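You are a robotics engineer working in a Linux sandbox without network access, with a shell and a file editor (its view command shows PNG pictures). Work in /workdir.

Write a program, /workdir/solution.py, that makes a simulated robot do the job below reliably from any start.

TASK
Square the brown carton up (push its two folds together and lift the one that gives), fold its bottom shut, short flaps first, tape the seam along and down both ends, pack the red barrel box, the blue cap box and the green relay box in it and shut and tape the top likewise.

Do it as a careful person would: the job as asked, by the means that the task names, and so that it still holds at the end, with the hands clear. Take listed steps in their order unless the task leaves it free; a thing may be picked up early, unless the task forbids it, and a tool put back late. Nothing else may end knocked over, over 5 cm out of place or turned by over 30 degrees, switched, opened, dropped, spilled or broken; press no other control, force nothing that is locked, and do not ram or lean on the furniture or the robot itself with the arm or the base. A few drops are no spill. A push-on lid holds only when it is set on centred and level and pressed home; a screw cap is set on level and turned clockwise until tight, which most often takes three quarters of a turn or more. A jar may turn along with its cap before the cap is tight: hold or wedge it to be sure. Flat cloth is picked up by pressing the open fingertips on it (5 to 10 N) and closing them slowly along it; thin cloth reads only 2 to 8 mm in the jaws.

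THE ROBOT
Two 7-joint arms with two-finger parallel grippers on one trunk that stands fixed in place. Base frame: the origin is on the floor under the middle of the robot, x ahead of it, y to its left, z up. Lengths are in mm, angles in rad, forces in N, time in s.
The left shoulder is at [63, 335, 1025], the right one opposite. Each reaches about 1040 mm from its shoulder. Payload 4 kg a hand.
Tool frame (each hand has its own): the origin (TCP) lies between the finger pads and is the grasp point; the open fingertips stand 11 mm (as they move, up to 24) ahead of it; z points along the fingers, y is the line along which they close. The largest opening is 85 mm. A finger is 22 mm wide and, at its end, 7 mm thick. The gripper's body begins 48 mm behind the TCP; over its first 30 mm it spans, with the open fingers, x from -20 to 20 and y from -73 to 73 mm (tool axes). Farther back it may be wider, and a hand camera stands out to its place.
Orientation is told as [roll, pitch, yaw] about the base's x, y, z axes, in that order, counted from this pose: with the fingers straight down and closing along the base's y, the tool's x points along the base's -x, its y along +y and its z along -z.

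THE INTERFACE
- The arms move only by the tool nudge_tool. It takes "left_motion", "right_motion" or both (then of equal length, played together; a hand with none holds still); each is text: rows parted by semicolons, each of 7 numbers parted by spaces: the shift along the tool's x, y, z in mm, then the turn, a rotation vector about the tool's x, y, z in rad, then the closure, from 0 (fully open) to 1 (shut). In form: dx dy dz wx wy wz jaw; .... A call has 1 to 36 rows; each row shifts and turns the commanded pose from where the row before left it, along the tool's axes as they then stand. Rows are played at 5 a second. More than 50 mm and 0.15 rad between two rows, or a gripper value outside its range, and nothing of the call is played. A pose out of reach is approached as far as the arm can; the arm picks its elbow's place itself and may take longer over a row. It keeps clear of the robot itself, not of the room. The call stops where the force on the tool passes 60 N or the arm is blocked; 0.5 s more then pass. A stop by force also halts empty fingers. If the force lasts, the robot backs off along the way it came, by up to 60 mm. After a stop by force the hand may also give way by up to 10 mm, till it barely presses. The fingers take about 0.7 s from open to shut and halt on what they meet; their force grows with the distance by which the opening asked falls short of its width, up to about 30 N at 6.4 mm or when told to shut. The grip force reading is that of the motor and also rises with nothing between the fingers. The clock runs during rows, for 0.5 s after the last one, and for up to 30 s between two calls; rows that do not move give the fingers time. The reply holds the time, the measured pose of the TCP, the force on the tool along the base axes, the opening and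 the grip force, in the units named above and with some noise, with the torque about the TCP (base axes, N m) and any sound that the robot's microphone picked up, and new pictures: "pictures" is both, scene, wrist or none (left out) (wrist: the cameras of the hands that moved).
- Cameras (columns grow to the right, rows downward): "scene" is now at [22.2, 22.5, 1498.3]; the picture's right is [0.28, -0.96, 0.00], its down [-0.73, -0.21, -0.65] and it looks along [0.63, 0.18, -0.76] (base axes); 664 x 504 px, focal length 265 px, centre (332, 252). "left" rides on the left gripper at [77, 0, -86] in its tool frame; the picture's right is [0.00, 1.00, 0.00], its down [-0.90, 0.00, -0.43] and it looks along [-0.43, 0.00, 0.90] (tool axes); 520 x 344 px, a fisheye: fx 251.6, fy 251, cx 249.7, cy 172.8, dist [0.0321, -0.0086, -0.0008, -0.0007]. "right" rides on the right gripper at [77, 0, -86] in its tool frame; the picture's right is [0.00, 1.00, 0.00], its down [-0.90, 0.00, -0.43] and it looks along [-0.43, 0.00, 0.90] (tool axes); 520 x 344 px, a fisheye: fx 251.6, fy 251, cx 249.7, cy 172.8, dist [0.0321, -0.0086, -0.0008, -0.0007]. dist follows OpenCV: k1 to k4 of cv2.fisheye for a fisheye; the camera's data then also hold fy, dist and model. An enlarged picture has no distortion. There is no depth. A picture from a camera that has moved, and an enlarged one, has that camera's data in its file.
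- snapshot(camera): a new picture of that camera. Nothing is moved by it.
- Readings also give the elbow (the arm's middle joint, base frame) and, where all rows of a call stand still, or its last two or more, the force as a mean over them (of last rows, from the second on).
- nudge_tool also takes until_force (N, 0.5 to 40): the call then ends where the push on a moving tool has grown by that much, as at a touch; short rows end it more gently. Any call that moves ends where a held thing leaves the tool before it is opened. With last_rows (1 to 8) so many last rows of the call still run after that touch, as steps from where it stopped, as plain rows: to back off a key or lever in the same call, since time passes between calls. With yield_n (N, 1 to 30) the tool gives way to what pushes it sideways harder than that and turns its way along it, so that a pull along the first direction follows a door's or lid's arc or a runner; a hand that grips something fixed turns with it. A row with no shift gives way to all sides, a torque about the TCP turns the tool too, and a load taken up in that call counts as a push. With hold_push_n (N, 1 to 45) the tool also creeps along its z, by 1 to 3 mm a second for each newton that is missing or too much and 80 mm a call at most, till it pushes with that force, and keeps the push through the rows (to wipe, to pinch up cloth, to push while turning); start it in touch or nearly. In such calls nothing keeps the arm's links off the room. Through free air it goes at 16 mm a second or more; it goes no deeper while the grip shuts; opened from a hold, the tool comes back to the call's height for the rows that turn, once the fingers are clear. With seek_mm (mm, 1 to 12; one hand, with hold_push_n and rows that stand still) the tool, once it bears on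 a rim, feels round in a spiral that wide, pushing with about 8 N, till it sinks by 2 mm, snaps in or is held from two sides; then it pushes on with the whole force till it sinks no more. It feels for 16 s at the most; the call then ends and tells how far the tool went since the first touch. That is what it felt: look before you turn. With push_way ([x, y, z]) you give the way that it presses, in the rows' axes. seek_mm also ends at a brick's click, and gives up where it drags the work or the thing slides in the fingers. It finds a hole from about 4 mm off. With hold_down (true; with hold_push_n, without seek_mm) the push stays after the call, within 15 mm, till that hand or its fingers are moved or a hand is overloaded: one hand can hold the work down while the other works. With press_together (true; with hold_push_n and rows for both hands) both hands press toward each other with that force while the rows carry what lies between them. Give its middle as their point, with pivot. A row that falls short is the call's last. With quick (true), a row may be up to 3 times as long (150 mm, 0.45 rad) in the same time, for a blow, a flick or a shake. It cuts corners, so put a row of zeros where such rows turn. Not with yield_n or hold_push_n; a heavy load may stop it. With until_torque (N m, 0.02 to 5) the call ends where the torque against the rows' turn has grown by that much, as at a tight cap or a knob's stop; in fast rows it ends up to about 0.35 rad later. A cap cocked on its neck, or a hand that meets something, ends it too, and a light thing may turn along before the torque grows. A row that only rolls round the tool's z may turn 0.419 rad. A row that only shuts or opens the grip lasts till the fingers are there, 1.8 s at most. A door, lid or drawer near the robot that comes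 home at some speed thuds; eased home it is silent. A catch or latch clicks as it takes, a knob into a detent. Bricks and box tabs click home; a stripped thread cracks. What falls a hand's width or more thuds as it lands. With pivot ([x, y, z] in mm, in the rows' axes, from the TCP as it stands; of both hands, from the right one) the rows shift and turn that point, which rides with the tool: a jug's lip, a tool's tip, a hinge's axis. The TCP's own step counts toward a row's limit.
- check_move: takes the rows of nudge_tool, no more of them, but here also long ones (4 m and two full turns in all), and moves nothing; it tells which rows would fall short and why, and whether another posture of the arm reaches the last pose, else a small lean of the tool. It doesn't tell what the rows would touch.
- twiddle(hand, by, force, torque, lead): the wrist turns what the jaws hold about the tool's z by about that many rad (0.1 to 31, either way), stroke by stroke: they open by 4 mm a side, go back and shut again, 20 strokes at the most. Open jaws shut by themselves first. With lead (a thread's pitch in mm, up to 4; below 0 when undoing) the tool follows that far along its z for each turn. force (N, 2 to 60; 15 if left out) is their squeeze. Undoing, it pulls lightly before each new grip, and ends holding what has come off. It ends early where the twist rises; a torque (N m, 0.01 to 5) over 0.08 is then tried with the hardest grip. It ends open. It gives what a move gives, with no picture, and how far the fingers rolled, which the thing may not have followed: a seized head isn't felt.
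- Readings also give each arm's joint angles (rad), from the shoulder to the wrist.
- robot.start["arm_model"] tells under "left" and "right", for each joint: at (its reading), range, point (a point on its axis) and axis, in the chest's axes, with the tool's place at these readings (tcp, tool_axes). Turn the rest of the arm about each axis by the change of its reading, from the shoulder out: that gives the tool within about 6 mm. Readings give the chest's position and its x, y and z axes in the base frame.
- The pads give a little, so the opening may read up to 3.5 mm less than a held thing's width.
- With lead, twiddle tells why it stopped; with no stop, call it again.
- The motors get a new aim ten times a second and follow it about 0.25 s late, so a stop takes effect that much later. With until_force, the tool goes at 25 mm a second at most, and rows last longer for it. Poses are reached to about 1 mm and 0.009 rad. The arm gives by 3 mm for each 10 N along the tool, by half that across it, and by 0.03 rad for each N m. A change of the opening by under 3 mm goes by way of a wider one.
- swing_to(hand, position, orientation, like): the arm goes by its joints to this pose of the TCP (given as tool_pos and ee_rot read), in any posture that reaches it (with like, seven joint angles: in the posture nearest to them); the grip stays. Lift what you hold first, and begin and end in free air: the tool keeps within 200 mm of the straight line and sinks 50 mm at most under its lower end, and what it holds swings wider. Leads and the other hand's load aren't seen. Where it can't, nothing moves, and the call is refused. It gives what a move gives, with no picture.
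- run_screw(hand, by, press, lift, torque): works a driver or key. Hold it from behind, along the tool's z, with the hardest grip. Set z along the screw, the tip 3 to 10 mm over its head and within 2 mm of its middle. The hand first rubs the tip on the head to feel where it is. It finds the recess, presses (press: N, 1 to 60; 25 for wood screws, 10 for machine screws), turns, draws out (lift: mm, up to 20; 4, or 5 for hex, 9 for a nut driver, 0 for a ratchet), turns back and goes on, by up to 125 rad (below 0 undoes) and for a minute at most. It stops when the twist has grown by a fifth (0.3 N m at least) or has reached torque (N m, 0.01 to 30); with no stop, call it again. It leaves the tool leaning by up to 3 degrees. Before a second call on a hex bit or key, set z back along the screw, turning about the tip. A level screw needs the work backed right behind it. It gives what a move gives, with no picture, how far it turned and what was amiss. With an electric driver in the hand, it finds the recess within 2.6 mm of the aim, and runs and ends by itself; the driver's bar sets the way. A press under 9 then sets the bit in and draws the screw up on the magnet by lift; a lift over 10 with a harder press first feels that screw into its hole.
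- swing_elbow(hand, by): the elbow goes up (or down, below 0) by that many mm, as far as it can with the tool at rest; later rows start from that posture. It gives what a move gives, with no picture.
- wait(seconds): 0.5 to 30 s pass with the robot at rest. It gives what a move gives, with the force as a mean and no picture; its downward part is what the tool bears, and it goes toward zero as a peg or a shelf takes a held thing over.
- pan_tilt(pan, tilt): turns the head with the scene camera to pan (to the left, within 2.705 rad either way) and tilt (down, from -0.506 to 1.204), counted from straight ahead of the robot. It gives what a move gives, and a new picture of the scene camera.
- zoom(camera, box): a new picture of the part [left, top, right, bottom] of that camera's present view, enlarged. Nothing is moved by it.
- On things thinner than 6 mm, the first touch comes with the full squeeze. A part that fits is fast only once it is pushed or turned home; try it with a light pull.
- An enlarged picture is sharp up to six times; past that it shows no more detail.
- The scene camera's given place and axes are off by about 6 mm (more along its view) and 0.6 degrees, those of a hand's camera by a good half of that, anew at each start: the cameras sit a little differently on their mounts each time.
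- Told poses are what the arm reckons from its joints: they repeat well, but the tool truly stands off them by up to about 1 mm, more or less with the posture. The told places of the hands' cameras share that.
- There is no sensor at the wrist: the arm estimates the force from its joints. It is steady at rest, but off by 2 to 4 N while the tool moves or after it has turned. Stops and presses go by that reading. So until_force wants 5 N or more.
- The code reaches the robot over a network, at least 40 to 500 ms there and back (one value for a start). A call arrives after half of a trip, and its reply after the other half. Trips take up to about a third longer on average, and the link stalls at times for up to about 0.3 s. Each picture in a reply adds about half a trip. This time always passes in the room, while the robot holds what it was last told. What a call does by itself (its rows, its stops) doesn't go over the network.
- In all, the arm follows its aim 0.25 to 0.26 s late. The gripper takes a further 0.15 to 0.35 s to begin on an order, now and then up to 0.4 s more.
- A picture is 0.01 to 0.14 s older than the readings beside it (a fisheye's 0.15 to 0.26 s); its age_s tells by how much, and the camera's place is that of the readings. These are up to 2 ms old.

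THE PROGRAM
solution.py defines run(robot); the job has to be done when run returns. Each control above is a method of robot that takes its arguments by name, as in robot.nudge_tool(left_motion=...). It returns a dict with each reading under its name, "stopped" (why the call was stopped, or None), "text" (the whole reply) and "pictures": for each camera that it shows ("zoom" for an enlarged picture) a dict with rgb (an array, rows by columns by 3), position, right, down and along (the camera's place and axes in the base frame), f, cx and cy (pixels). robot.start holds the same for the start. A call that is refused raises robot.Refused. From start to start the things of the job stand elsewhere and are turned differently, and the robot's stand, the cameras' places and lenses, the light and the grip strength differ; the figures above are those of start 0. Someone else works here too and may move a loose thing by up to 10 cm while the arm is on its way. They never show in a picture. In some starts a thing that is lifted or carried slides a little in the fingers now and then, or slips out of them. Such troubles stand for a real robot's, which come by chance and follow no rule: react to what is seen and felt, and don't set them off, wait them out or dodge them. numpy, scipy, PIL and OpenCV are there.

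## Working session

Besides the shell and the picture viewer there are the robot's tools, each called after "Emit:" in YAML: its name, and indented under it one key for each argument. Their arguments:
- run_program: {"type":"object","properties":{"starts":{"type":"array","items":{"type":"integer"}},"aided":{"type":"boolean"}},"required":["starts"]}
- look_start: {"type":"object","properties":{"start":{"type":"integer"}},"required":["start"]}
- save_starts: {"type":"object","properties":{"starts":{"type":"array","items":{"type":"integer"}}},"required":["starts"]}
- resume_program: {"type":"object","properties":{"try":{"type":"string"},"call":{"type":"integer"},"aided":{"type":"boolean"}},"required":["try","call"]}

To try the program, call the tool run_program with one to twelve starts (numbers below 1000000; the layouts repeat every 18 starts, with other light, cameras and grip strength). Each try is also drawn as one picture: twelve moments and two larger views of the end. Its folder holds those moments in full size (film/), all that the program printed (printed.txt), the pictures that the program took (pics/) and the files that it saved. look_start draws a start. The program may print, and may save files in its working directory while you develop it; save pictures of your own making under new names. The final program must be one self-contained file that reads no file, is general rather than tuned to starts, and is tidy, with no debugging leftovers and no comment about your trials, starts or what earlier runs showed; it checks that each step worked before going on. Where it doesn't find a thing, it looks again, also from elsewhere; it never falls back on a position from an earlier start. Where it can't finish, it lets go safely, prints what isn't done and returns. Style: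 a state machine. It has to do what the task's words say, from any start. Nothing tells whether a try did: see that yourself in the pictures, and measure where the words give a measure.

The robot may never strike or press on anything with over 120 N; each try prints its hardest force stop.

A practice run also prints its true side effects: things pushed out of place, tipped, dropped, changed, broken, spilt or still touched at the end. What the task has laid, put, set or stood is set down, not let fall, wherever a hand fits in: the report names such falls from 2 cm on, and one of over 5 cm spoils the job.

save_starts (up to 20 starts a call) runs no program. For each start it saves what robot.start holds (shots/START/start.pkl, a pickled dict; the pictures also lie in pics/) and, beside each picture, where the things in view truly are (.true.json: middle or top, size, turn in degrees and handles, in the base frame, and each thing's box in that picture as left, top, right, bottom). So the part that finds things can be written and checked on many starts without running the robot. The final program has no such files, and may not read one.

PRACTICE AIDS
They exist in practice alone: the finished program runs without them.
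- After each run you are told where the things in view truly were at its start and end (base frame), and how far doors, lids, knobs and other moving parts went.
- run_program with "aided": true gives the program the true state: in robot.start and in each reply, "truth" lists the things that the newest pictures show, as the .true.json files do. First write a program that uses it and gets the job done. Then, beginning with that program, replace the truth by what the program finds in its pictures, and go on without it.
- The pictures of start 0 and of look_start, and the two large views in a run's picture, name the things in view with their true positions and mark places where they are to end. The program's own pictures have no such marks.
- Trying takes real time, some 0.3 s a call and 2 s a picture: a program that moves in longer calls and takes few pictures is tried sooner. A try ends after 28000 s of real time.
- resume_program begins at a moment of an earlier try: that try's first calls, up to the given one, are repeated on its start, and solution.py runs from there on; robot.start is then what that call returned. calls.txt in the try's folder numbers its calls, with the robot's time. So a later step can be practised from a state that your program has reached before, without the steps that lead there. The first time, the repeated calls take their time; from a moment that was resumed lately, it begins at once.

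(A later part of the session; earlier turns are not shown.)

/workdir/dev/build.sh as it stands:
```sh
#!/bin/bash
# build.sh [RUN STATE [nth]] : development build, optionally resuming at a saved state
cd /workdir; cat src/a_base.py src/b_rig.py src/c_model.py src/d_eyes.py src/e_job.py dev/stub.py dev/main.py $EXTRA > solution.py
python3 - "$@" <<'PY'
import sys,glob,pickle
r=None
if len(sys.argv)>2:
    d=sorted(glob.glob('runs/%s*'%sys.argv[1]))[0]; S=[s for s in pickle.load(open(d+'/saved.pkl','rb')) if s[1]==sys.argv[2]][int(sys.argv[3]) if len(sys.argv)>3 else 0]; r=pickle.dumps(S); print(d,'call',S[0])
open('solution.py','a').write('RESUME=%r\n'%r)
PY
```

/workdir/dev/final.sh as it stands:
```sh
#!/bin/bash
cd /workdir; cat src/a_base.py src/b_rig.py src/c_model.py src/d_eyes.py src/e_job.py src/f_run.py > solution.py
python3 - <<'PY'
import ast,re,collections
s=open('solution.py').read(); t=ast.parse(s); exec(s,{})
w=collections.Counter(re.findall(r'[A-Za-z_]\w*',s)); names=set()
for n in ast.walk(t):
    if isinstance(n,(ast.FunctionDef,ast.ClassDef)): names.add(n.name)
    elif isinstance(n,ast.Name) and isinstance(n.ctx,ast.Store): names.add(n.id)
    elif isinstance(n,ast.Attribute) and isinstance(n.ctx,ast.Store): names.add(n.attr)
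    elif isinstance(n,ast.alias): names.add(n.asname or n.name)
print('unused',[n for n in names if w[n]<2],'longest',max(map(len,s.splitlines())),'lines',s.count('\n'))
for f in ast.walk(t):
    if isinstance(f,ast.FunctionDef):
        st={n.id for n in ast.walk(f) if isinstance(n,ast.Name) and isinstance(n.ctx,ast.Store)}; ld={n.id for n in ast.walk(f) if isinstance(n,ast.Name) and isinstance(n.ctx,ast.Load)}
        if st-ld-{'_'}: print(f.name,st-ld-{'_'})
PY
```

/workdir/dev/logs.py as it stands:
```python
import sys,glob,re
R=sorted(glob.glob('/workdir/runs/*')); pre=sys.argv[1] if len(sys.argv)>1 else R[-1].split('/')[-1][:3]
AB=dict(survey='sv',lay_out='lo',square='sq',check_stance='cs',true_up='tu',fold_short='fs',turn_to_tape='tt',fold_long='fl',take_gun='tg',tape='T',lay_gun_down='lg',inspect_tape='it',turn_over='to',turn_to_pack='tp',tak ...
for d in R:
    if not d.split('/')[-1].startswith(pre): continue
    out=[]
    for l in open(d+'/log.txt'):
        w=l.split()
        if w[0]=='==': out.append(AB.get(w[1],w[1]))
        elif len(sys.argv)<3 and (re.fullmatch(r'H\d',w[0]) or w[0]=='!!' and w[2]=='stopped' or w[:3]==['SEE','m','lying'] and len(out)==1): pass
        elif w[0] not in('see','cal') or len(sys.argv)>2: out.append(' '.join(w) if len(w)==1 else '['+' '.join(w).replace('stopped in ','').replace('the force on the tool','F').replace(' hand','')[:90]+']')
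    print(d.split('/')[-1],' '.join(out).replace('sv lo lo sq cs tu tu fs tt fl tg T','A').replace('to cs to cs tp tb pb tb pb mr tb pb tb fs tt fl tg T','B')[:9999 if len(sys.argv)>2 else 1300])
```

Emit:
run_program:
  starts: [7214,7207,7201,7205,7210,7209]
  aided: true

```text
start 7214: the program ran to its end; ended at 1427 s after 630 calls; force stops 0; side effects: none; picture: runs/100_start7214/film.png
truly, at the start (base frame, mm): brown carton middle [458.0, -50.0, 742.0], turned -99.0 degrees; red barrel box middle [501.0, 179.0, 755.0], turned 8.0 degrees; brown carton inside top [417.0, -44.0, 818.0], turned -99.0 degrees; blue cap box middle [470.0, 330.0, 758.0], turned 57.0 degrees; green relay box middle [652.0, 195.0, 756.0], turned 164.0 degrees; brown carton back top flap middle [520.0, -212.0, 751.0], turned to 0.0 degrees (shut 90.0, open 0.0); brown carton back wall middle [435.0, -198.0, 751.0], turned to 178.0 degrees (shut 90.0, open 0.0); brown carton front top flap middle [544.0, -64.0, 742.0], turned to 0.0 degrees (shut 90.0, open 0.0); brown carton left top flap middle [545.0, -29.0, 748.0], turned to 0.0 degrees (shut 90.0, open 0.0); brown carton left wall middle [464.0, -16.0, 748.0], turned to 2.0 degrees (shut 90.0, open 0.0); brown carton back bottom flap middle [349.0, -185.0, 751.0], turned to 0.0 degrees (shut 90.0, open 0.0); leaflet middle [772.0, -105.0, 873.0], turned -86.0 degrees; brown carton front bottom flap middle [373.0, -37.0, 742.0], turned to 0.0 degrees (shut 90.0, open 0.0); brown carton left bottom flap middle [383.0, -3.0, 748.0], turned to 0.0 degrees (shut 90.0, open 0.0); red tape gun middle [459.0, -431.0, 769.0], turned 10.0 degrees
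truly, at the end (base frame, mm): brown carton middle [350.0, -12.0, 790.0], turned 22.0 degrees; red barrel box middle [304.0, -114.0, 762.0], turned -66.0 degrees; brown carton inside top [378.0, -83.0, 748.0], turned 22.0 degrees; blue cap box middle [451.0, -54.0, 765.0], turned -69.0 degrees; green relay box middle [378.0, -85.0, 760.0], turned 113.0 degrees; red tape gun middle [460.0, -429.0, 769.0], turned 10.0 degrees; brown carton back top flap middle [390.0, -120.0, 838.0], turned to 90.2 degrees (shut 90.0, open 0.0); brown carton back wall middle [404.0, -156.0, 790.0], turned to 88.9 degrees (shut 90.0, open 0.0); brown carton left top flap middle [309.0, -112.0, 834.0], turned to 90.0 degrees (shut 90.0, open 0.0); brown carton right top flap middle [445.0, -56.0, 834.0], turned to 90.0 degrees (shut 90.0, open 0.0); brown carton front top flap middle [364.0, -47.0, 838.0], turned to 90.3 degrees (shut 90.0, open 0.0); brown carton left wall middle [273.0, -125.0, 790.0], turned to 91.1 degrees (shut 90.0, open 0.0); brown carton back bottom flap middle [390.0, -120.0, 742.0], turned to 90.1 degrees (shut 90.0, open 0.0); brown carton right wall middle [481.0, -43.0, 790.0], turned to 91.1 degrees (shut 90.0, open 0.0); brown carton left bottom flap middle [309.0, -112.0, 745.0], turned to 89.8 degrees (shut 90.0, open 0.0)
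truly, parts that move: brown carton back top flap turns from 90 (shut) to 0 (open) degrees: 0 at the start, -1.6 to 90.3 on the way, 90.2 at the end; brown carton back wall turns from 90 (shut) to 0 (open) degrees: 178 at the start, 45 to 178 on the way, 88.9 at the end; brown carton front top flap turns from 90 (shut) to 0 (open) degrees: 0 at the start, -2.9 to 90.4 on the way, 90.3 at the end; brown carton left top flap turns from 90 (shut) to 0 (open) degrees: 0 at the start, 0 to 125.9 on the way, 90 at the end; brown carton left wall turns from 90 (shut) to 0 (open) degrees: 2 at the start, 2 to 135 on the way, 91.1 at the end; brown carton back bottom flap turns from 90 (shut) to 0 (open) degrees: 0 at the start, 0 to 90.4 on the way, 90.1 at the end; brown carton front bottom flap turns from 90 (shut) to 0 (open) degrees: 0 at the start, 0 to 90.6 on the way, 90.1 at the end; brown carton left bottom flap turns from 90 (shut) to 0 (open) degrees: 0 at the start, 0 to 141.4 on the way, 89.8 at the end

start 7207: the program ran to its end; ended at 1585 s after 586 calls; force stops 0; side effects: none; picture: runs/100_start7207/film.png
truly, at the start (base frame, mm): brown carton middle [490.0, -67.0, 742.0], turned -98.0 degrees; red barrel box middle [333.0, 208.0, 755.0], turned 59.0 degrees; brown carton inside top [448.0, -62.0, 818.0], turned -98.0 degrees; blue cap box middle [597.0, 112.0, 758.0], turned -18.0 degrees; green relay box middle [452.0, 252.0, 756.0], turned -124.0 degrees; brown carton back wall middle [469.0, -216.0, 751.0], turned to 178.0 degrees (shut 90.0, open 0.0); brown carton back top flap middle [555.0, -228.0, 751.0], turned to 0.0 degrees (shut 90.0, open 0.0); brown carton back bottom flap middle [384.0, -204.0, 751.0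], turned to 0.0 degrees (shut 90.0, open 0.0); brown carton front top flap middle [575.0, -79.0, 742.0], turned to 0.0 degrees (shut 90.0, open 0.0); brown carton left wall middle [494.0, -33.0, 748.0], turned to 2.0 degrees (shut 90.0, open 0.0); brown carton left top flap middle [576.0, -44.0, 748.0], turned to 0.0 degrees (shut 90.0, open 0.0); brown carton front bottom flap middle [404.0, -56.0, 742.0], turned to 0.0 degrees (shut 90.0, open 0.0); brown carton left bottom flap middle [413.0, -22.0, 748.0], turned to 0.0 degrees (shut 90.0, open 0.0); red tape gun middle [459.0, -431.0, 769.0], turned 10.0 degrees; leaflet middle [791.0, -39.0, 873.0], turned -85.0 degrees
truly, at the end (base frame, mm): brown carton middle [348.0, -15.0, 790.0], turned 24.0 degrees; red barrel box middle [303.0, -116.0, 762.0], turned -65.0 degrees; brown carton inside top [380.0, -85.0, 748.0], turned 24.0 degrees; blue cap box middle [448.0, -53.0, 765.0], turned -67.0 degrees; green relay box middle [376.0, -85.0, 760.0], turned 114.0 degrees; red tape gun middle [460.0, -430.0, 769.0], turned 10.0 degrees; brown carton back top flap middle [390.0, -123.0, 838.0], turned to 90.2 degrees (shut 90.0, open 0.0); brown carton back wall middle [405.0, -158.0, 790.0], turned to 87.7 degrees (shut 90.0, open 0.0); brown carton left top flap middle [310.0, -118.0, 834.0], turned to 90.1 degrees (shut 90.0, open 0.0); brown carton right top flap middle [444.0, -55.0, 834.0], turned to 90.0 degrees (shut 90.0, open 0.0); brown carton front top flap middle [364.0, -50.0, 838.0], turned to 90.4 degrees (shut 90.0, open 0.0); brown carton left wall middle [275.0, -132.0, 790.0], turned to 92.3 degrees (shut 90.0, open 0.0); brown carton back bottom flap middle [390.0, -123.0, 742.0], turned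 to 90.1 degrees (shut 90.0, open 0.0); brown carton left bottom flap middle [310.0, -118.0, 745.0], turned to 89.8 degrees (shut 90.0, open 0.0); brown carton right wall middle [479.0, -41.0, 790.0], turned to 92.3 degrees (shut 90.0, open 0.0)
truly, parts that move: brown carton back wall turns from 90 (shut) to 0 (open) degrees: 178 at the start, 45 to 178 on the way, 87.7 at the end; brown carton back top flap turns from 90 (shut) to 0 (open) degrees: 0 at the start, -1.3 to 90.3 on the way, 90.2 at the end; brown carton back bottom flap turns from 90 (shut) to 0 (open) degrees: 0 at the start, 0 to 90.3 on the way, 90.1 at the end; brown carton front top flap turns from 90 (shut) to 0 (open) degrees: 0 at the start, -2.1 to 90.4 on the way, 90.4 at the end; brown carton left wall turns from 90 (shut) to 0 (open) degrees: 2 at the start, 2 to 135 on the way, 92.3 at the end; brown carton left top flap turns from 90 (shut) to 0 (open) degrees: 0 at the start, 0 to 125.6 on the way, 90.1 at the end; brown carton front bottom flap turns from 90 (shut) to 0 (open) degrees: 0 at the start, 0 to 90.4 on the way, 90.1 at the end; brown carton left bottom flap turns from 90 (shut) to 0 (open) degrees: 0 at the start, 0 to 148.6 on the way, 89.8 at the end

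start 7201: the program ran to its end; ended at 1368 s after 580 calls; force stops 0; side effects: none; picture: runs/100_start7201/film.png
truly, at the start (base frame, mm): brown carton middle [529.0, 109.0, 742.0], turned -77.0 degrees; red barrel box middle [394.0, 294.0, 755.0], turned 75.0 degrees; brown carton inside top [488.0, 100.0, 818.0], turned -77.0 degrees; blue cap box middle [565.0, 398.0, 758.0], turned -170.0 degrees; green relay box middle [695.0, 322.0, 756.0], turned 142.0 degrees; brown carton back bottom flap middle [478.0, -56.0, 751.0], turned to 0.0 degrees (shut 90.0, open 0.0); brown carton front bottom flap middle [445.0, 90.0, 742.0], turned to 0.0 degrees (shut 90.0, open 0.0); brown carton left bottom flap middle [441.0, 125.0, 748.0], turned to 0.0 degrees (shut 90.0, open 0.0); brown carton back wall middle [562.0, -37.0, 751.0], turned to 178.0 degrees (shut 90.0, open 0.0); brown carton left wall middle [521.0, 143.0, 748.0], turned to 2.0 degrees (shut 90.0, open 0.0); brown carton back top flap middle [647.0, -18.0, 751.0], turned to 0.0 degrees (shut 90.0, open 0.0); brown carton front top flap middle [613.0, 128.0, 742.0], turned to 0.0 degrees (shut 90.0, open 0.0); brown carton left top flap middle [602.0, 161.0, 748.0], turned to 0.0 degrees (shut 90.0, open 0.0); leaflet middle [787.0, 38.0, 873.0], turned -79.0 degrees
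truly, at the end (base frame, mm): brown carton middle [409.0, -12.0, 790.0], turned 15.0 degrees; red barrel box middle [352.0, -105.0, 762.0], turned -73.0 degrees; brown carton inside top [429.0, -86.0, 748.0], turned 15.0 degrees; blue cap box middle [505.0, -65.0, 765.0], turned 104.0 degrees; green relay box middle [427.0, -87.0, 760.0], turned 106.0 degrees; brown carton back top flap middle [435.0, -124.0, 838.0], turned to 90.2 degrees (shut 90.0, open 0.0); red tape gun middle [509.0, -381.0, 769.0], turned 10.0 degrees; brown carton back wall middle [445.0, -161.0, 790.0], turned to 88.6 degrees (shut 90.0, open 0.0); brown carton left top flap middle [356.0, -107.0, 834.0], turned to 90.0 degrees (shut 90.0, open 0.0); brown carton right top flap middle [498.0, -66.0, 834.0], turned to 90.0 degrees (shut 90.0, open 0.0); brown carton front top flap middle [419.0, -49.0, 838.0], turned to 90.3 degrees (shut 90.0, open 0.0); brown carton left wall middle [319.0, -116.0, 790.0], turned to 91.4 degrees (shut 90.0, open 0.0); brown carton back bottom flap middle [435.0, -124.0, 742.0], turned to 90.0 degrees (shut 90.0, open 0.0); brown carton left bottom flap middle [356.0, -107.0, 745.0], turned to 89.7 degrees (shut 90.0, open 0.0); brown carton right wall middle [535.0, -57.0, 790.0], turned to 91.4 degrees (shut 90.0, open 0.0); wide-bore barrel middle [500.0, -610.0, 752.0], turned -90.0 degrees
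truly, parts that move: brown carton back bottom flap turns from 90 (shut) to 0 (open) degrees: 0 at the start, -0.1 to 90.4 on the way, 90 at the end; brown carton front bottom flap turns from 90 (shut) to 0 (open) degrees: 0 at the start, 0 to 90.5 on the way, 90.1 at the end; brown carton left bottom flap turns from 90 (shut) to 0 (open) degrees: 0 at the start, -0.1 to 152 on the way, 89.7 at the end; brown carton back wall turns from 90 (shut) to 0 (open) degrees: 178 at the start, 45 to 178 on the way, 88.6 at the end; brown carton left wall turns from 90 (shut) to 0 (open) degrees: 2 at the start, 2 to 135 on the way, 91.4 at the end; brown carton back top flap turns from 90 (shut) to 0 (open) degrees: 0 at the start, -1.7 to 90.3 on the way, 90.2 at the end; brown carton front top flap turns from 90 (shut) to 0 (open) degrees: 0 at the start, -1.6 to 90.3 on the way, 90.3 at the end; brown carton left top flap turns from 90 (shut) to 0 (open) degrees: 0 at the start, 0 to 127 on the way, 90 at the end

start 7205: the program ran to its end; ended at 1385 s after 580 calls; force stops 0; side effects: none; picture: runs/100_start7205/film.png
truly, at the start (base frame, mm): brown carton middle [495.0, -15.0, 742.0], turned -90.0 degrees; red barrel box middle [408.0, 259.0, 755.0], turned 60.0 degrees; brown carton inside top [453.0, -15.0, 818.0], turned -90.0 degrees; blue cap box middle [473.0, 152.0, 758.0], turned 174.0 degrees; green relay box middle [650.0, 190.0, 756.0], turned -86.0 degrees; brown carton back wall middle [495.0, -165.0, 751.0], turned to 178.0 degrees (shut 90.0, open 0.0); brown carton back bottom flap middle [409.0, -165.0, 751.0], turned to 0.0 degrees (shut 90.0, open 0.0); brown carton front bottom flap middle [409.0, -15.0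, 742.0], turned to 0.0 degrees (shut 90.0, open 0.0); brown carton left bottom flap middle [413.0, 20.0, 748.0], turned to 0.0 degrees (shut 90.0, open 0.0); brown carton left wall middle [495.0, 20.0, 748.0], turned to 2.0 degrees (shut 90.0, open 0.0); brown carton back top flap middle [581.0, -165.0, 751.0], turned to 0.0 degrees (shut 90.0, open 0.0); brown carton front top flap middle [581.0, -15.0, 742.0], turned to 0.0 degrees (shut 90.0, open 0.0); brown carton left top flap middle [577.0, 20.0, 748.0], turned to 0.0 degrees (shut 90.0, open 0.0); leaflet middle [819.0, -90.0, 873.0], turned -90.0 degrees
truly, at the end (base frame, mm): brown carton middle [410.0, -11.0, 790.0], turned 15.0 degrees; red barrel box middle [354.0, -106.0, 762.0], turned -73.0 degrees; brown carton inside top [430.0, -85.0, 748.0], turned 15.0 degrees; blue cap box middle [506.0, -63.0, 765.0], turned 105.0 degrees; green relay box middle [430.0, -87.0, 760.0], turned 105.0 degrees; brown carton back top flap middle [438.0, -123.0, 838.0], turned to 90.2 degrees (shut 90.0, open 0.0); red tape gun middle [510.0, -429.0, 769.0], turned 10.0 degrees; brown carton back wall middle [448.0, -160.0, 790.0], turned to 89.1 degrees (shut 90.0, open 0.0); brown carton left top flap middle [358.0, -106.0, 834.0], turned to 90.0 degrees (shut 90.0, open 0.0); brown carton right top flap middle [500.0, -66.0, 834.0], turned to 90.0 degrees (shut 90.0, open 0.0); brown carton front top flap middle [420.0, -48.0, 838.0], turned to 90.3 degrees (shut 90.0, open 0.0); brown carton left wall middle [321.0, -115.0, 790.0], turned to 90.9 degrees (shut 90.0, open 0.0); brown carton back bottom flap middle [438.0, -123.0, 742.0], turned to 90.1 degrees (shut 90.0, open 0.0); brown carton left bottom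 flap middle [358.0, -106.0, 745.0], turned to 89.7 degrees (shut 90.0, open 0.0); brown carton right wall middle [537.0, -56.0, 790.0], turned to 90.9 degrees (shut 90.0, open 0.0)
truly, parts that move: brown carton back wall turns from 90 (shut) to 0 (open) degrees: 178 at the start, 45 to 178 on the way, 89.1 at the end; brown carton back bottom flap turns from 90 (shut) to 0 (open) degrees: 0 at the start, -0.3 to 90.4 on the way, 90.1 at the end; brown carton front bottom flap turns from 90 (shut) to 0 (open) degrees: 0 at the start, -0.1 to 90.4 on the way, 90.1 at the end; brown carton left bottom flap turns from 90 (shut) to 0 (open) degrees: 0 at the start, 0 to 146.6 on the way, 89.7 at the end; brown carton left wall turns from 90 (shut) to 0 (open) degrees: 2 at the start, 2 to 135 on the way, 90.9 at the end; brown carton back top flap turns from 90 (shut) to 0 (open) degrees: 0 at the start, -1.7 to 90.3 on the way, 90.2 at the end; brown carton front top flap turns from 90 (shut) to 0 (open) degrees: 0 at the start, -2.4 to 90.3 on the way, 90.3 at the end; brown carton left top flap turns from 90 (shut) to 0 (open) degrees: 0 at the start, 0 to 126.9 on the way, 90 at the end

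start 7210: the program ran to its end; ended at 1408 s after 601 calls; force stops 0; side effects: none; picture: runs/100_start7210/film.png
truly, at the start (base frame, mm): brown carton middle [626.0, -5.0, 742.0], turned -74.0 degrees; red barrel box middle [527.0, 199.0, 755.0], turned -140.0 degrees; brown carton inside top [586.0, -16.0, 818.0], turned -74.0 degrees; blue cap box middle [683.0, 193.0, 758.0], turned 76.0 degrees; green relay box middle [681.0, 364.0, 756.0], turned 117.0 degrees; brown carton back bottom flap middle [583.0, -172.0, 751.0], turned to 0.0 degrees (shut 90.0, open 0.0); brown carton front bottom flap middle [543.0, -28.0, 742.0], turned to 0.0 degrees (shut 90.0, open 0.0); brown carton left bottom flap middle [537.0, 7.0, 748.0], turned to 0.0 degrees (shut 90.0, open 0.0); brown carton back wall middle [666.0, -149.0, 751.0], turned to 178.0 degrees (shut 90.0, open 0.0); brown carton left wall middle [617.0, 29.0, 748.0], turned to 2.0 degrees (shut 90.0, open 0.0); brown carton left top flap middle [696.0, 51.0, 748.0], turned to 0.0 degrees (shut 90.0, open 0.0); brown carton back top flap middle [749.0, -126.0, 751.0], turned to 0.0 degrees (shut 90.0, open 0.0); brown carton front top flap middle [709.0, 19.0, 742.0], turned to 0.0 degrees (shut 90.0, open 0.0)
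truly, at the end (base frame, mm): brown carton middle [586.0, -10.0, 790.0], turned -9.0 degrees; red barrel box middle [498.0, -70.0, 762.0], turned 82.0 degrees; brown carton inside top [574.0, -86.0, 748.0], turned -9.0 degrees; blue cap box middle [653.0, -97.0, 765.0], turned -101.0 degrees; green relay box middle [575.0, -86.0, 760.0], turned -100.0 degrees; brown carton back top flap middle [569.0, -124.0, 838.0], turned to 90.2 degrees (shut 90.0, open 0.0); brown carton back wall middle [563.0, -162.0, 790.0], turned to 90.7 degrees (shut 90.0, open 0.0); brown carton left top flap middle [502.0, -74.0, 834.0], turned to 90.0 degrees (shut 90.0, open 0.0); red tape gun middle [662.0, -379.0, 769.0], turned 10.0 degrees; brown carton left wall middle [464.0, -68.0, 790.0], turned to 89.3 degrees (shut 90.0, open 0.0); brown carton right top flap middle [647.0, -99.0, 834.0], turned to 90.0 degrees (shut 90.0, open 0.0); brown carton front top flap middle [580.0, -48.0, 838.0], turned to 90.3 degrees (shut 90.0, open 0.0); brown carton back bottom flap middle [569.0, -124.0, 742.0], turned to 90.0 degrees (shut 90.0, open 0.0); brown carton left bottom flap middle [502.0, -74.0, 745.0], turned to 89.7 degrees (shut 90.0, open 0.0)
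truly, parts that move: brown carton back bottom flap turns from 90 (shut) to 0 (open) degrees: 0 at the start, -0.1 to 90.4 on the way, 90 at the end; brown carton front bottom flap turns from 90 (shut) to 0 (open) degrees: 0 at the start, 0 to 90.4 on the way, 90 at the end; brown carton left bottom flap turns from 90 (shut) to 0 (open) degrees: 0 at the start, -0.1 to 151.1 on the way, 89.7 at the end; brown carton back wall turns from 90 (shut) to 0 (open) degrees: 178 at the start, 45 to 178 on the way, 90.7 at the end; brown carton left wall turns from 90 (shut) to 0 (open) degrees: 2 at the start, 2 to 135 on the way, 89.3 at the end; brown carton left top flap turns from 90 (shut) to 0 (open) degrees: 0 at the start, 0 to 125.4 on the way, 90 at the end; brown carton back top flap turns from 90 (shut) to 0 (open) degrees: 0 at the start, -1.3 to 90.3 on the way, 90.2 at the end; brown carton front top flap turns from 90 (shut) to 0 (open) degrees: 0 at the start, -2 to 90.3 on the way, 90.3 at the end

start 7209: the program ran to its end; ended at 1361 s after 587 calls; force stops 0; side effects: none; picture: runs/100_start7209/film.png
truly, at the start (base frame, mm): brown carton middle [551.0, 53.0, 742.0], turned -79.0 degrees; red barrel box middle [478.0, 290.0, 755.0], turned 69.0 degrees; brown carton inside top [510.0, 45.0, 818.0], turned -79.0 degrees; blue cap box middle [631.0, 294.0, 758.0], turned 142.0 degrees; green relay box middle [708.0, 152.0, 756.0], turned 85.0 degrees; brown carton back bottom flap middle [495.0, -110.0, 751.0], turned to 0.0 degrees (shut 90.0, open 0.0); brown carton back wall middle [579.0, -94.0, 751.0], turned to 178.0 degrees (shut 90.0, open 0.0); brown carton back top flap middle [664.0, -78.0, 751.0],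 turned to 0.0 degrees (shut 90.0, open 0.0); brown carton front bottom flap middle [466.0, 37.0, 742.0], turned to 0.0 degrees (shut 90.0, open 0.0); brown carton left bottom flap middle [464.0, 72.0, 748.0], turned to 0.0 degrees (shut 90.0, open 0.0); brown carton left wall middle [545.0, 88.0, 748.0], turned to 2.0 degrees (shut 90.0, open 0.0); brown carton front top flap middle [636.0, 70.0, 742.0], turned to 0.0 degrees (shut 90.0, open 0.0); brown carton left top flap middle [626.0, 103.0, 748.0], turned to 0.0 degrees (shut 90.0, open 0.0); red tape gun middle [559.0, -431.0, 769.0], turned 10.0 degrees; leaflet middle [905.0, 26.0, 873.0], turned -82.0 degrees
truly, at the end (base frame, mm): brown carton middle [469.0, -11.0, 790.0], turned 8.0 degrees; red barrel box middle [400.0, -98.0, 762.0], turned -80.0 degrees; brown carton inside top [480.0, -87.0, 748.0], turned 8.0 degrees; blue cap box middle [556.0, -74.0, 765.0], turned 98.0 degrees; green relay box middle [478.0, -88.0, 760.0], turned -81.0 degrees; brown carton back top flap middle [480.0, -126.0, 838.0], turned to 90.2 degrees (shut 90.0, open 0.0); brown carton back wall middle [485.0, -164.0, 790.0], turned to 87.9 degrees (shut 90.0, open 0.0); brown carton left top flap middle [405.0, -99.0, 834.0], turned to 90.0 degrees (shut 90.0, open 0.0); red tape gun middle [559.0, -431.0, 769.0], turned 11.0 degrees; brown carton left wall middle [367.0, -103.0, 790.0], turned to 92.1 degrees (shut 90.0, open 0.0); brown carton right top flap middle [550.0, -76.0, 834.0], turned to 90.0 degrees (shut 90.0, open 0.0); brown carton front top flap middle [475.0, -49.0, 838.0], turned to 90.3 degrees (shut 90.0, open 0.0); brown carton back bottom flap middle [480.0, -126.0, 742.0], turned to 90.0 degrees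 (shut 90.0, open 0.0); brown carton left bottom flap middle [405.0, -99.0, 745.0], turned to 89.7 degrees (shut 90.0, open 0.0); brown carton right wall middle [588.0, -72.0, 790.0], turned to 92.1 degrees (shut 90.0, open 0.0)
truly, parts that move: brown carton back bottom flap turns from 90 (shut) to 0 (open) degrees: 0 at the start, 0 to 90.4 on the way, 90 at the end; brown carton back wall turns from 90 (shut) to 0 (open) degrees: 178 at the start, 45 to 178 on the way, 87.9 at the end; brown carton back top flap turns from 90 (shut) to 0 (open) degrees: 0 at the start, -1.5 to 90.3 on the way, 90.2 at the end; brown carton front bottom flap turns from 90 (shut) to 0 (open) degrees: 0 at the start, 0 to 90.4 on the way, 90 at the end; brown carton left bottom flap turns from 90 (shut) to 0 (open) degrees: 0 at the start, 0 to 148.8 on the way, 89.7 at the end; brown carton left wall turns from 90 (shut) to 0 (open) degrees: 2 at the start, 2 to 135 on the way, 92.1 at the end; brown carton front top flap turns from 90 (shut) to 0 (open) degrees: 0 at the start, -2.2 to 90.3 on the way, 90.3 at the end; brown carton left top flap turns from 90 (shut) to 0 (open) degrees: 0 at the start, 0 to 126.4 on the way, 90 at the end
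```

```bash
cd /workdir && dev/final.sh; python3 dev/logs.py 100; python3 dev/legs.py 100
```

```text
unused [] longest 120 lines 1609
100_start7201 sv lo lo sq cs tu tu fs tt fl [KNOCK 410,-50,26] tg tg T lg fg it C0.43 C0.12 C0.15 [KNOCK 398,-48,28] to cs to cs [SEE b invert 574,-3,-1,-2,90,96 m0.13 e66,-1,89] C0.00 C0.19 to cs [SEE b on end 450,-2,0,-1,0,0 m0.22 e-61,0,0] C0.01 C0.02 tp tb pb tb pb mr tb pb tb fs tt fl [KNOCK 403,-81,30] tg tg T lg fg [SEE m orange 507,-375,9,1,2 m0.11 e-2,6,-1] it C0.33 C0.14 C0.14
100_start7205 sv lo lo sq cs tu tu fs tt fl [KNOCK 426,-80,28] tg tg T lg fg it C0.48 C0.16 C0.14 [KNOCK 404,-84,25] to cs to cs [SEE b invert 574,-58,-2,-3,90,90 m0.13 e67,-4,88] C0.00 C0.22 to cs [SEE b on end 446,-52,2,-1,0,0 m0.22 e-61,1,0] C0.03 C0.03 tp tb pb tb pb mr tb pb tb fs tt fl [KNOCK 408,-31,25] tg tg T lg fg it C0.37 C0.12 C0.17
100_start7207 sv lo lo sq cs tu tu fs tt fl [KNOCK 363,-84,33] tg tg T lg fg it C0.28 C0.36 C0.15 [KNOCK 354,-94,42] to cs to cs [SEE b invert 574,-60,-3,-4,90,95 m0.14 e66,-6,87] C0.00 C0.21 to cs [SEE b on end 446,-54,0,0,0,0 m0.19 e-61,-1,0] C0.00 C0.01 tp tb pb [INHAND red barre -4,1,15 tilt 0 @370 pack_box:7 w44] tb pb mr tb pb tb fs tt fl [KNOCK 360,-40,37] tg tg T lg fg it C0.19 C0.40 C0.14
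100_start7209 sv lo lo sq cs tu tu fs tt fl [KNOCK 461,-65,19] tg tg T lg fg it C0.48 C0.17 C0.16 [KNOCK 451,-42,20] to cs to cs [SEE b invert 573,-61,-4,-4,90,91 m0.14 e65,-8,86] C0.01 C0.17 to cs [SEE b on end 443,-53,3,1,0,0 m0.25 e-66,0,0] C0.03 C0.03 tp tb pb tb pb mr tb pb tb fs tt fl [KNOCK 456,-57,22] tg tg T lg fg it C0.38 C0.15 C0.12
100_start7210 sv lo lo sq cs tu tu fs tt fl [KNOCK 578,-70,-16] tg tg [SEE m orange 647,-373,8,3,3 m0.09 e-12,8,-2] T lg fg [SEE m orange 653,-373,8,1,2 m0.08 e-9,6,-2] it C0.55 C0.58 C0.15 [KNOCK 568,-65,-17] to cs to cs [SEE b invert 638,-1,1,1,90,91 m0.14 e67,2,-89] C0.00 C0.30 to cs [SEE b on end 506,-2,2,-1,0,0 m0.28 e-65,2,0] C0.01 C0.01 tp tb pb [INHAND red barre -5,0,19 tilt 1 @369 pack_box:5 w44] tb pb mr tb [AT take_box:14/pick:10] [!! take_box: the green box is not well between the fingers @418] rec tb pb tb fs tt fl [KNOCK 565,-78,-19] tg tg T lg fg [SEE m orange 650,-371,8,3,3 m0.09 e-12,8,-2] it C0.51 C0.52 C0.12
100_start7214 sv [CAL 5 [-1.6 4.7 3.7 -0.4 0.1 0. ]] lo lo sq cs tu tu fs tt fl [KNOCK 354,-82,42] tg tg T lg fg it C0.36 C0.26 C0.12 [KNOCK 352,-74,34] to cs to cs [SEE b invert 574,-57,-2,-3,90,96 m0.12 e66,-4,88] C0.00 C0.26 to cs [SEE b on end 444,-52,1,2,0,0 m0.22 e-64,1,0] C0.02 C0.02 tp tb pb [INHAND red barre -1,1,19 tilt 1 @372 pack_box:5 w44] tb pb mr tb pb tb fs tt fl [KNOCK 375,-32,33] tg tg [AT take_gun:11/go:1] [!! take_gun: the load slipped out of the right @532] rec tg fg [INHAND red tape 8,1,-20 tilt 1 @553 fetch_gun:18/put:3 w22] fg it C0.10 C0.01 [!! inspect_tape: the top is not wholly taped @561] tg T lg fg it C0.23 C0.25 C0.17
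```

View /workdir/pics/m.png

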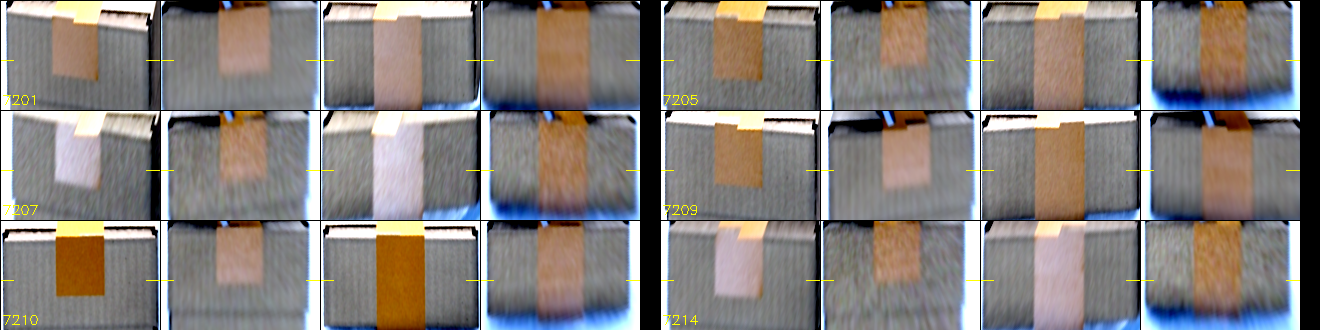

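```bash
cd /workdir && rm -rf bak/src100 && cp -r src bak/src100 && cp solution.py bak/solution100.py && EXTRA=dev/x_drop.py dev/build.sh; cat dev/drops.py
```

```text
import sys,glob
for d in sorted(glob.glob('/workdir/runs/%s*'%sys.argv[1])):
    print(d.split('/')[-1],end=''); on=False; n=0; last=''
    for l in open(d+'/log.txt'):
        w=l.split()
        if w[0]=='DROP': on=True; n=0; print('\n ',' '.join(w[1:]),end=': ')
        elif on and w[:2]==['==','inspect_tape']: on=False; print('OK',end='')
        elif on and n<13:
            s={'G':'G'+w[-1],'==':w[1][:4] if w[1] in('free_gun','tip_gun','flip_gun') else '','!!':'' if 'slipped' in l and n==0 else '['+' '.join(w[2:])[:34]+']'}.get(w[0],'') if len(w)>1 else ''
            if s and s!=last: print(s,end=' '); n+=1; last=s
    print()
```

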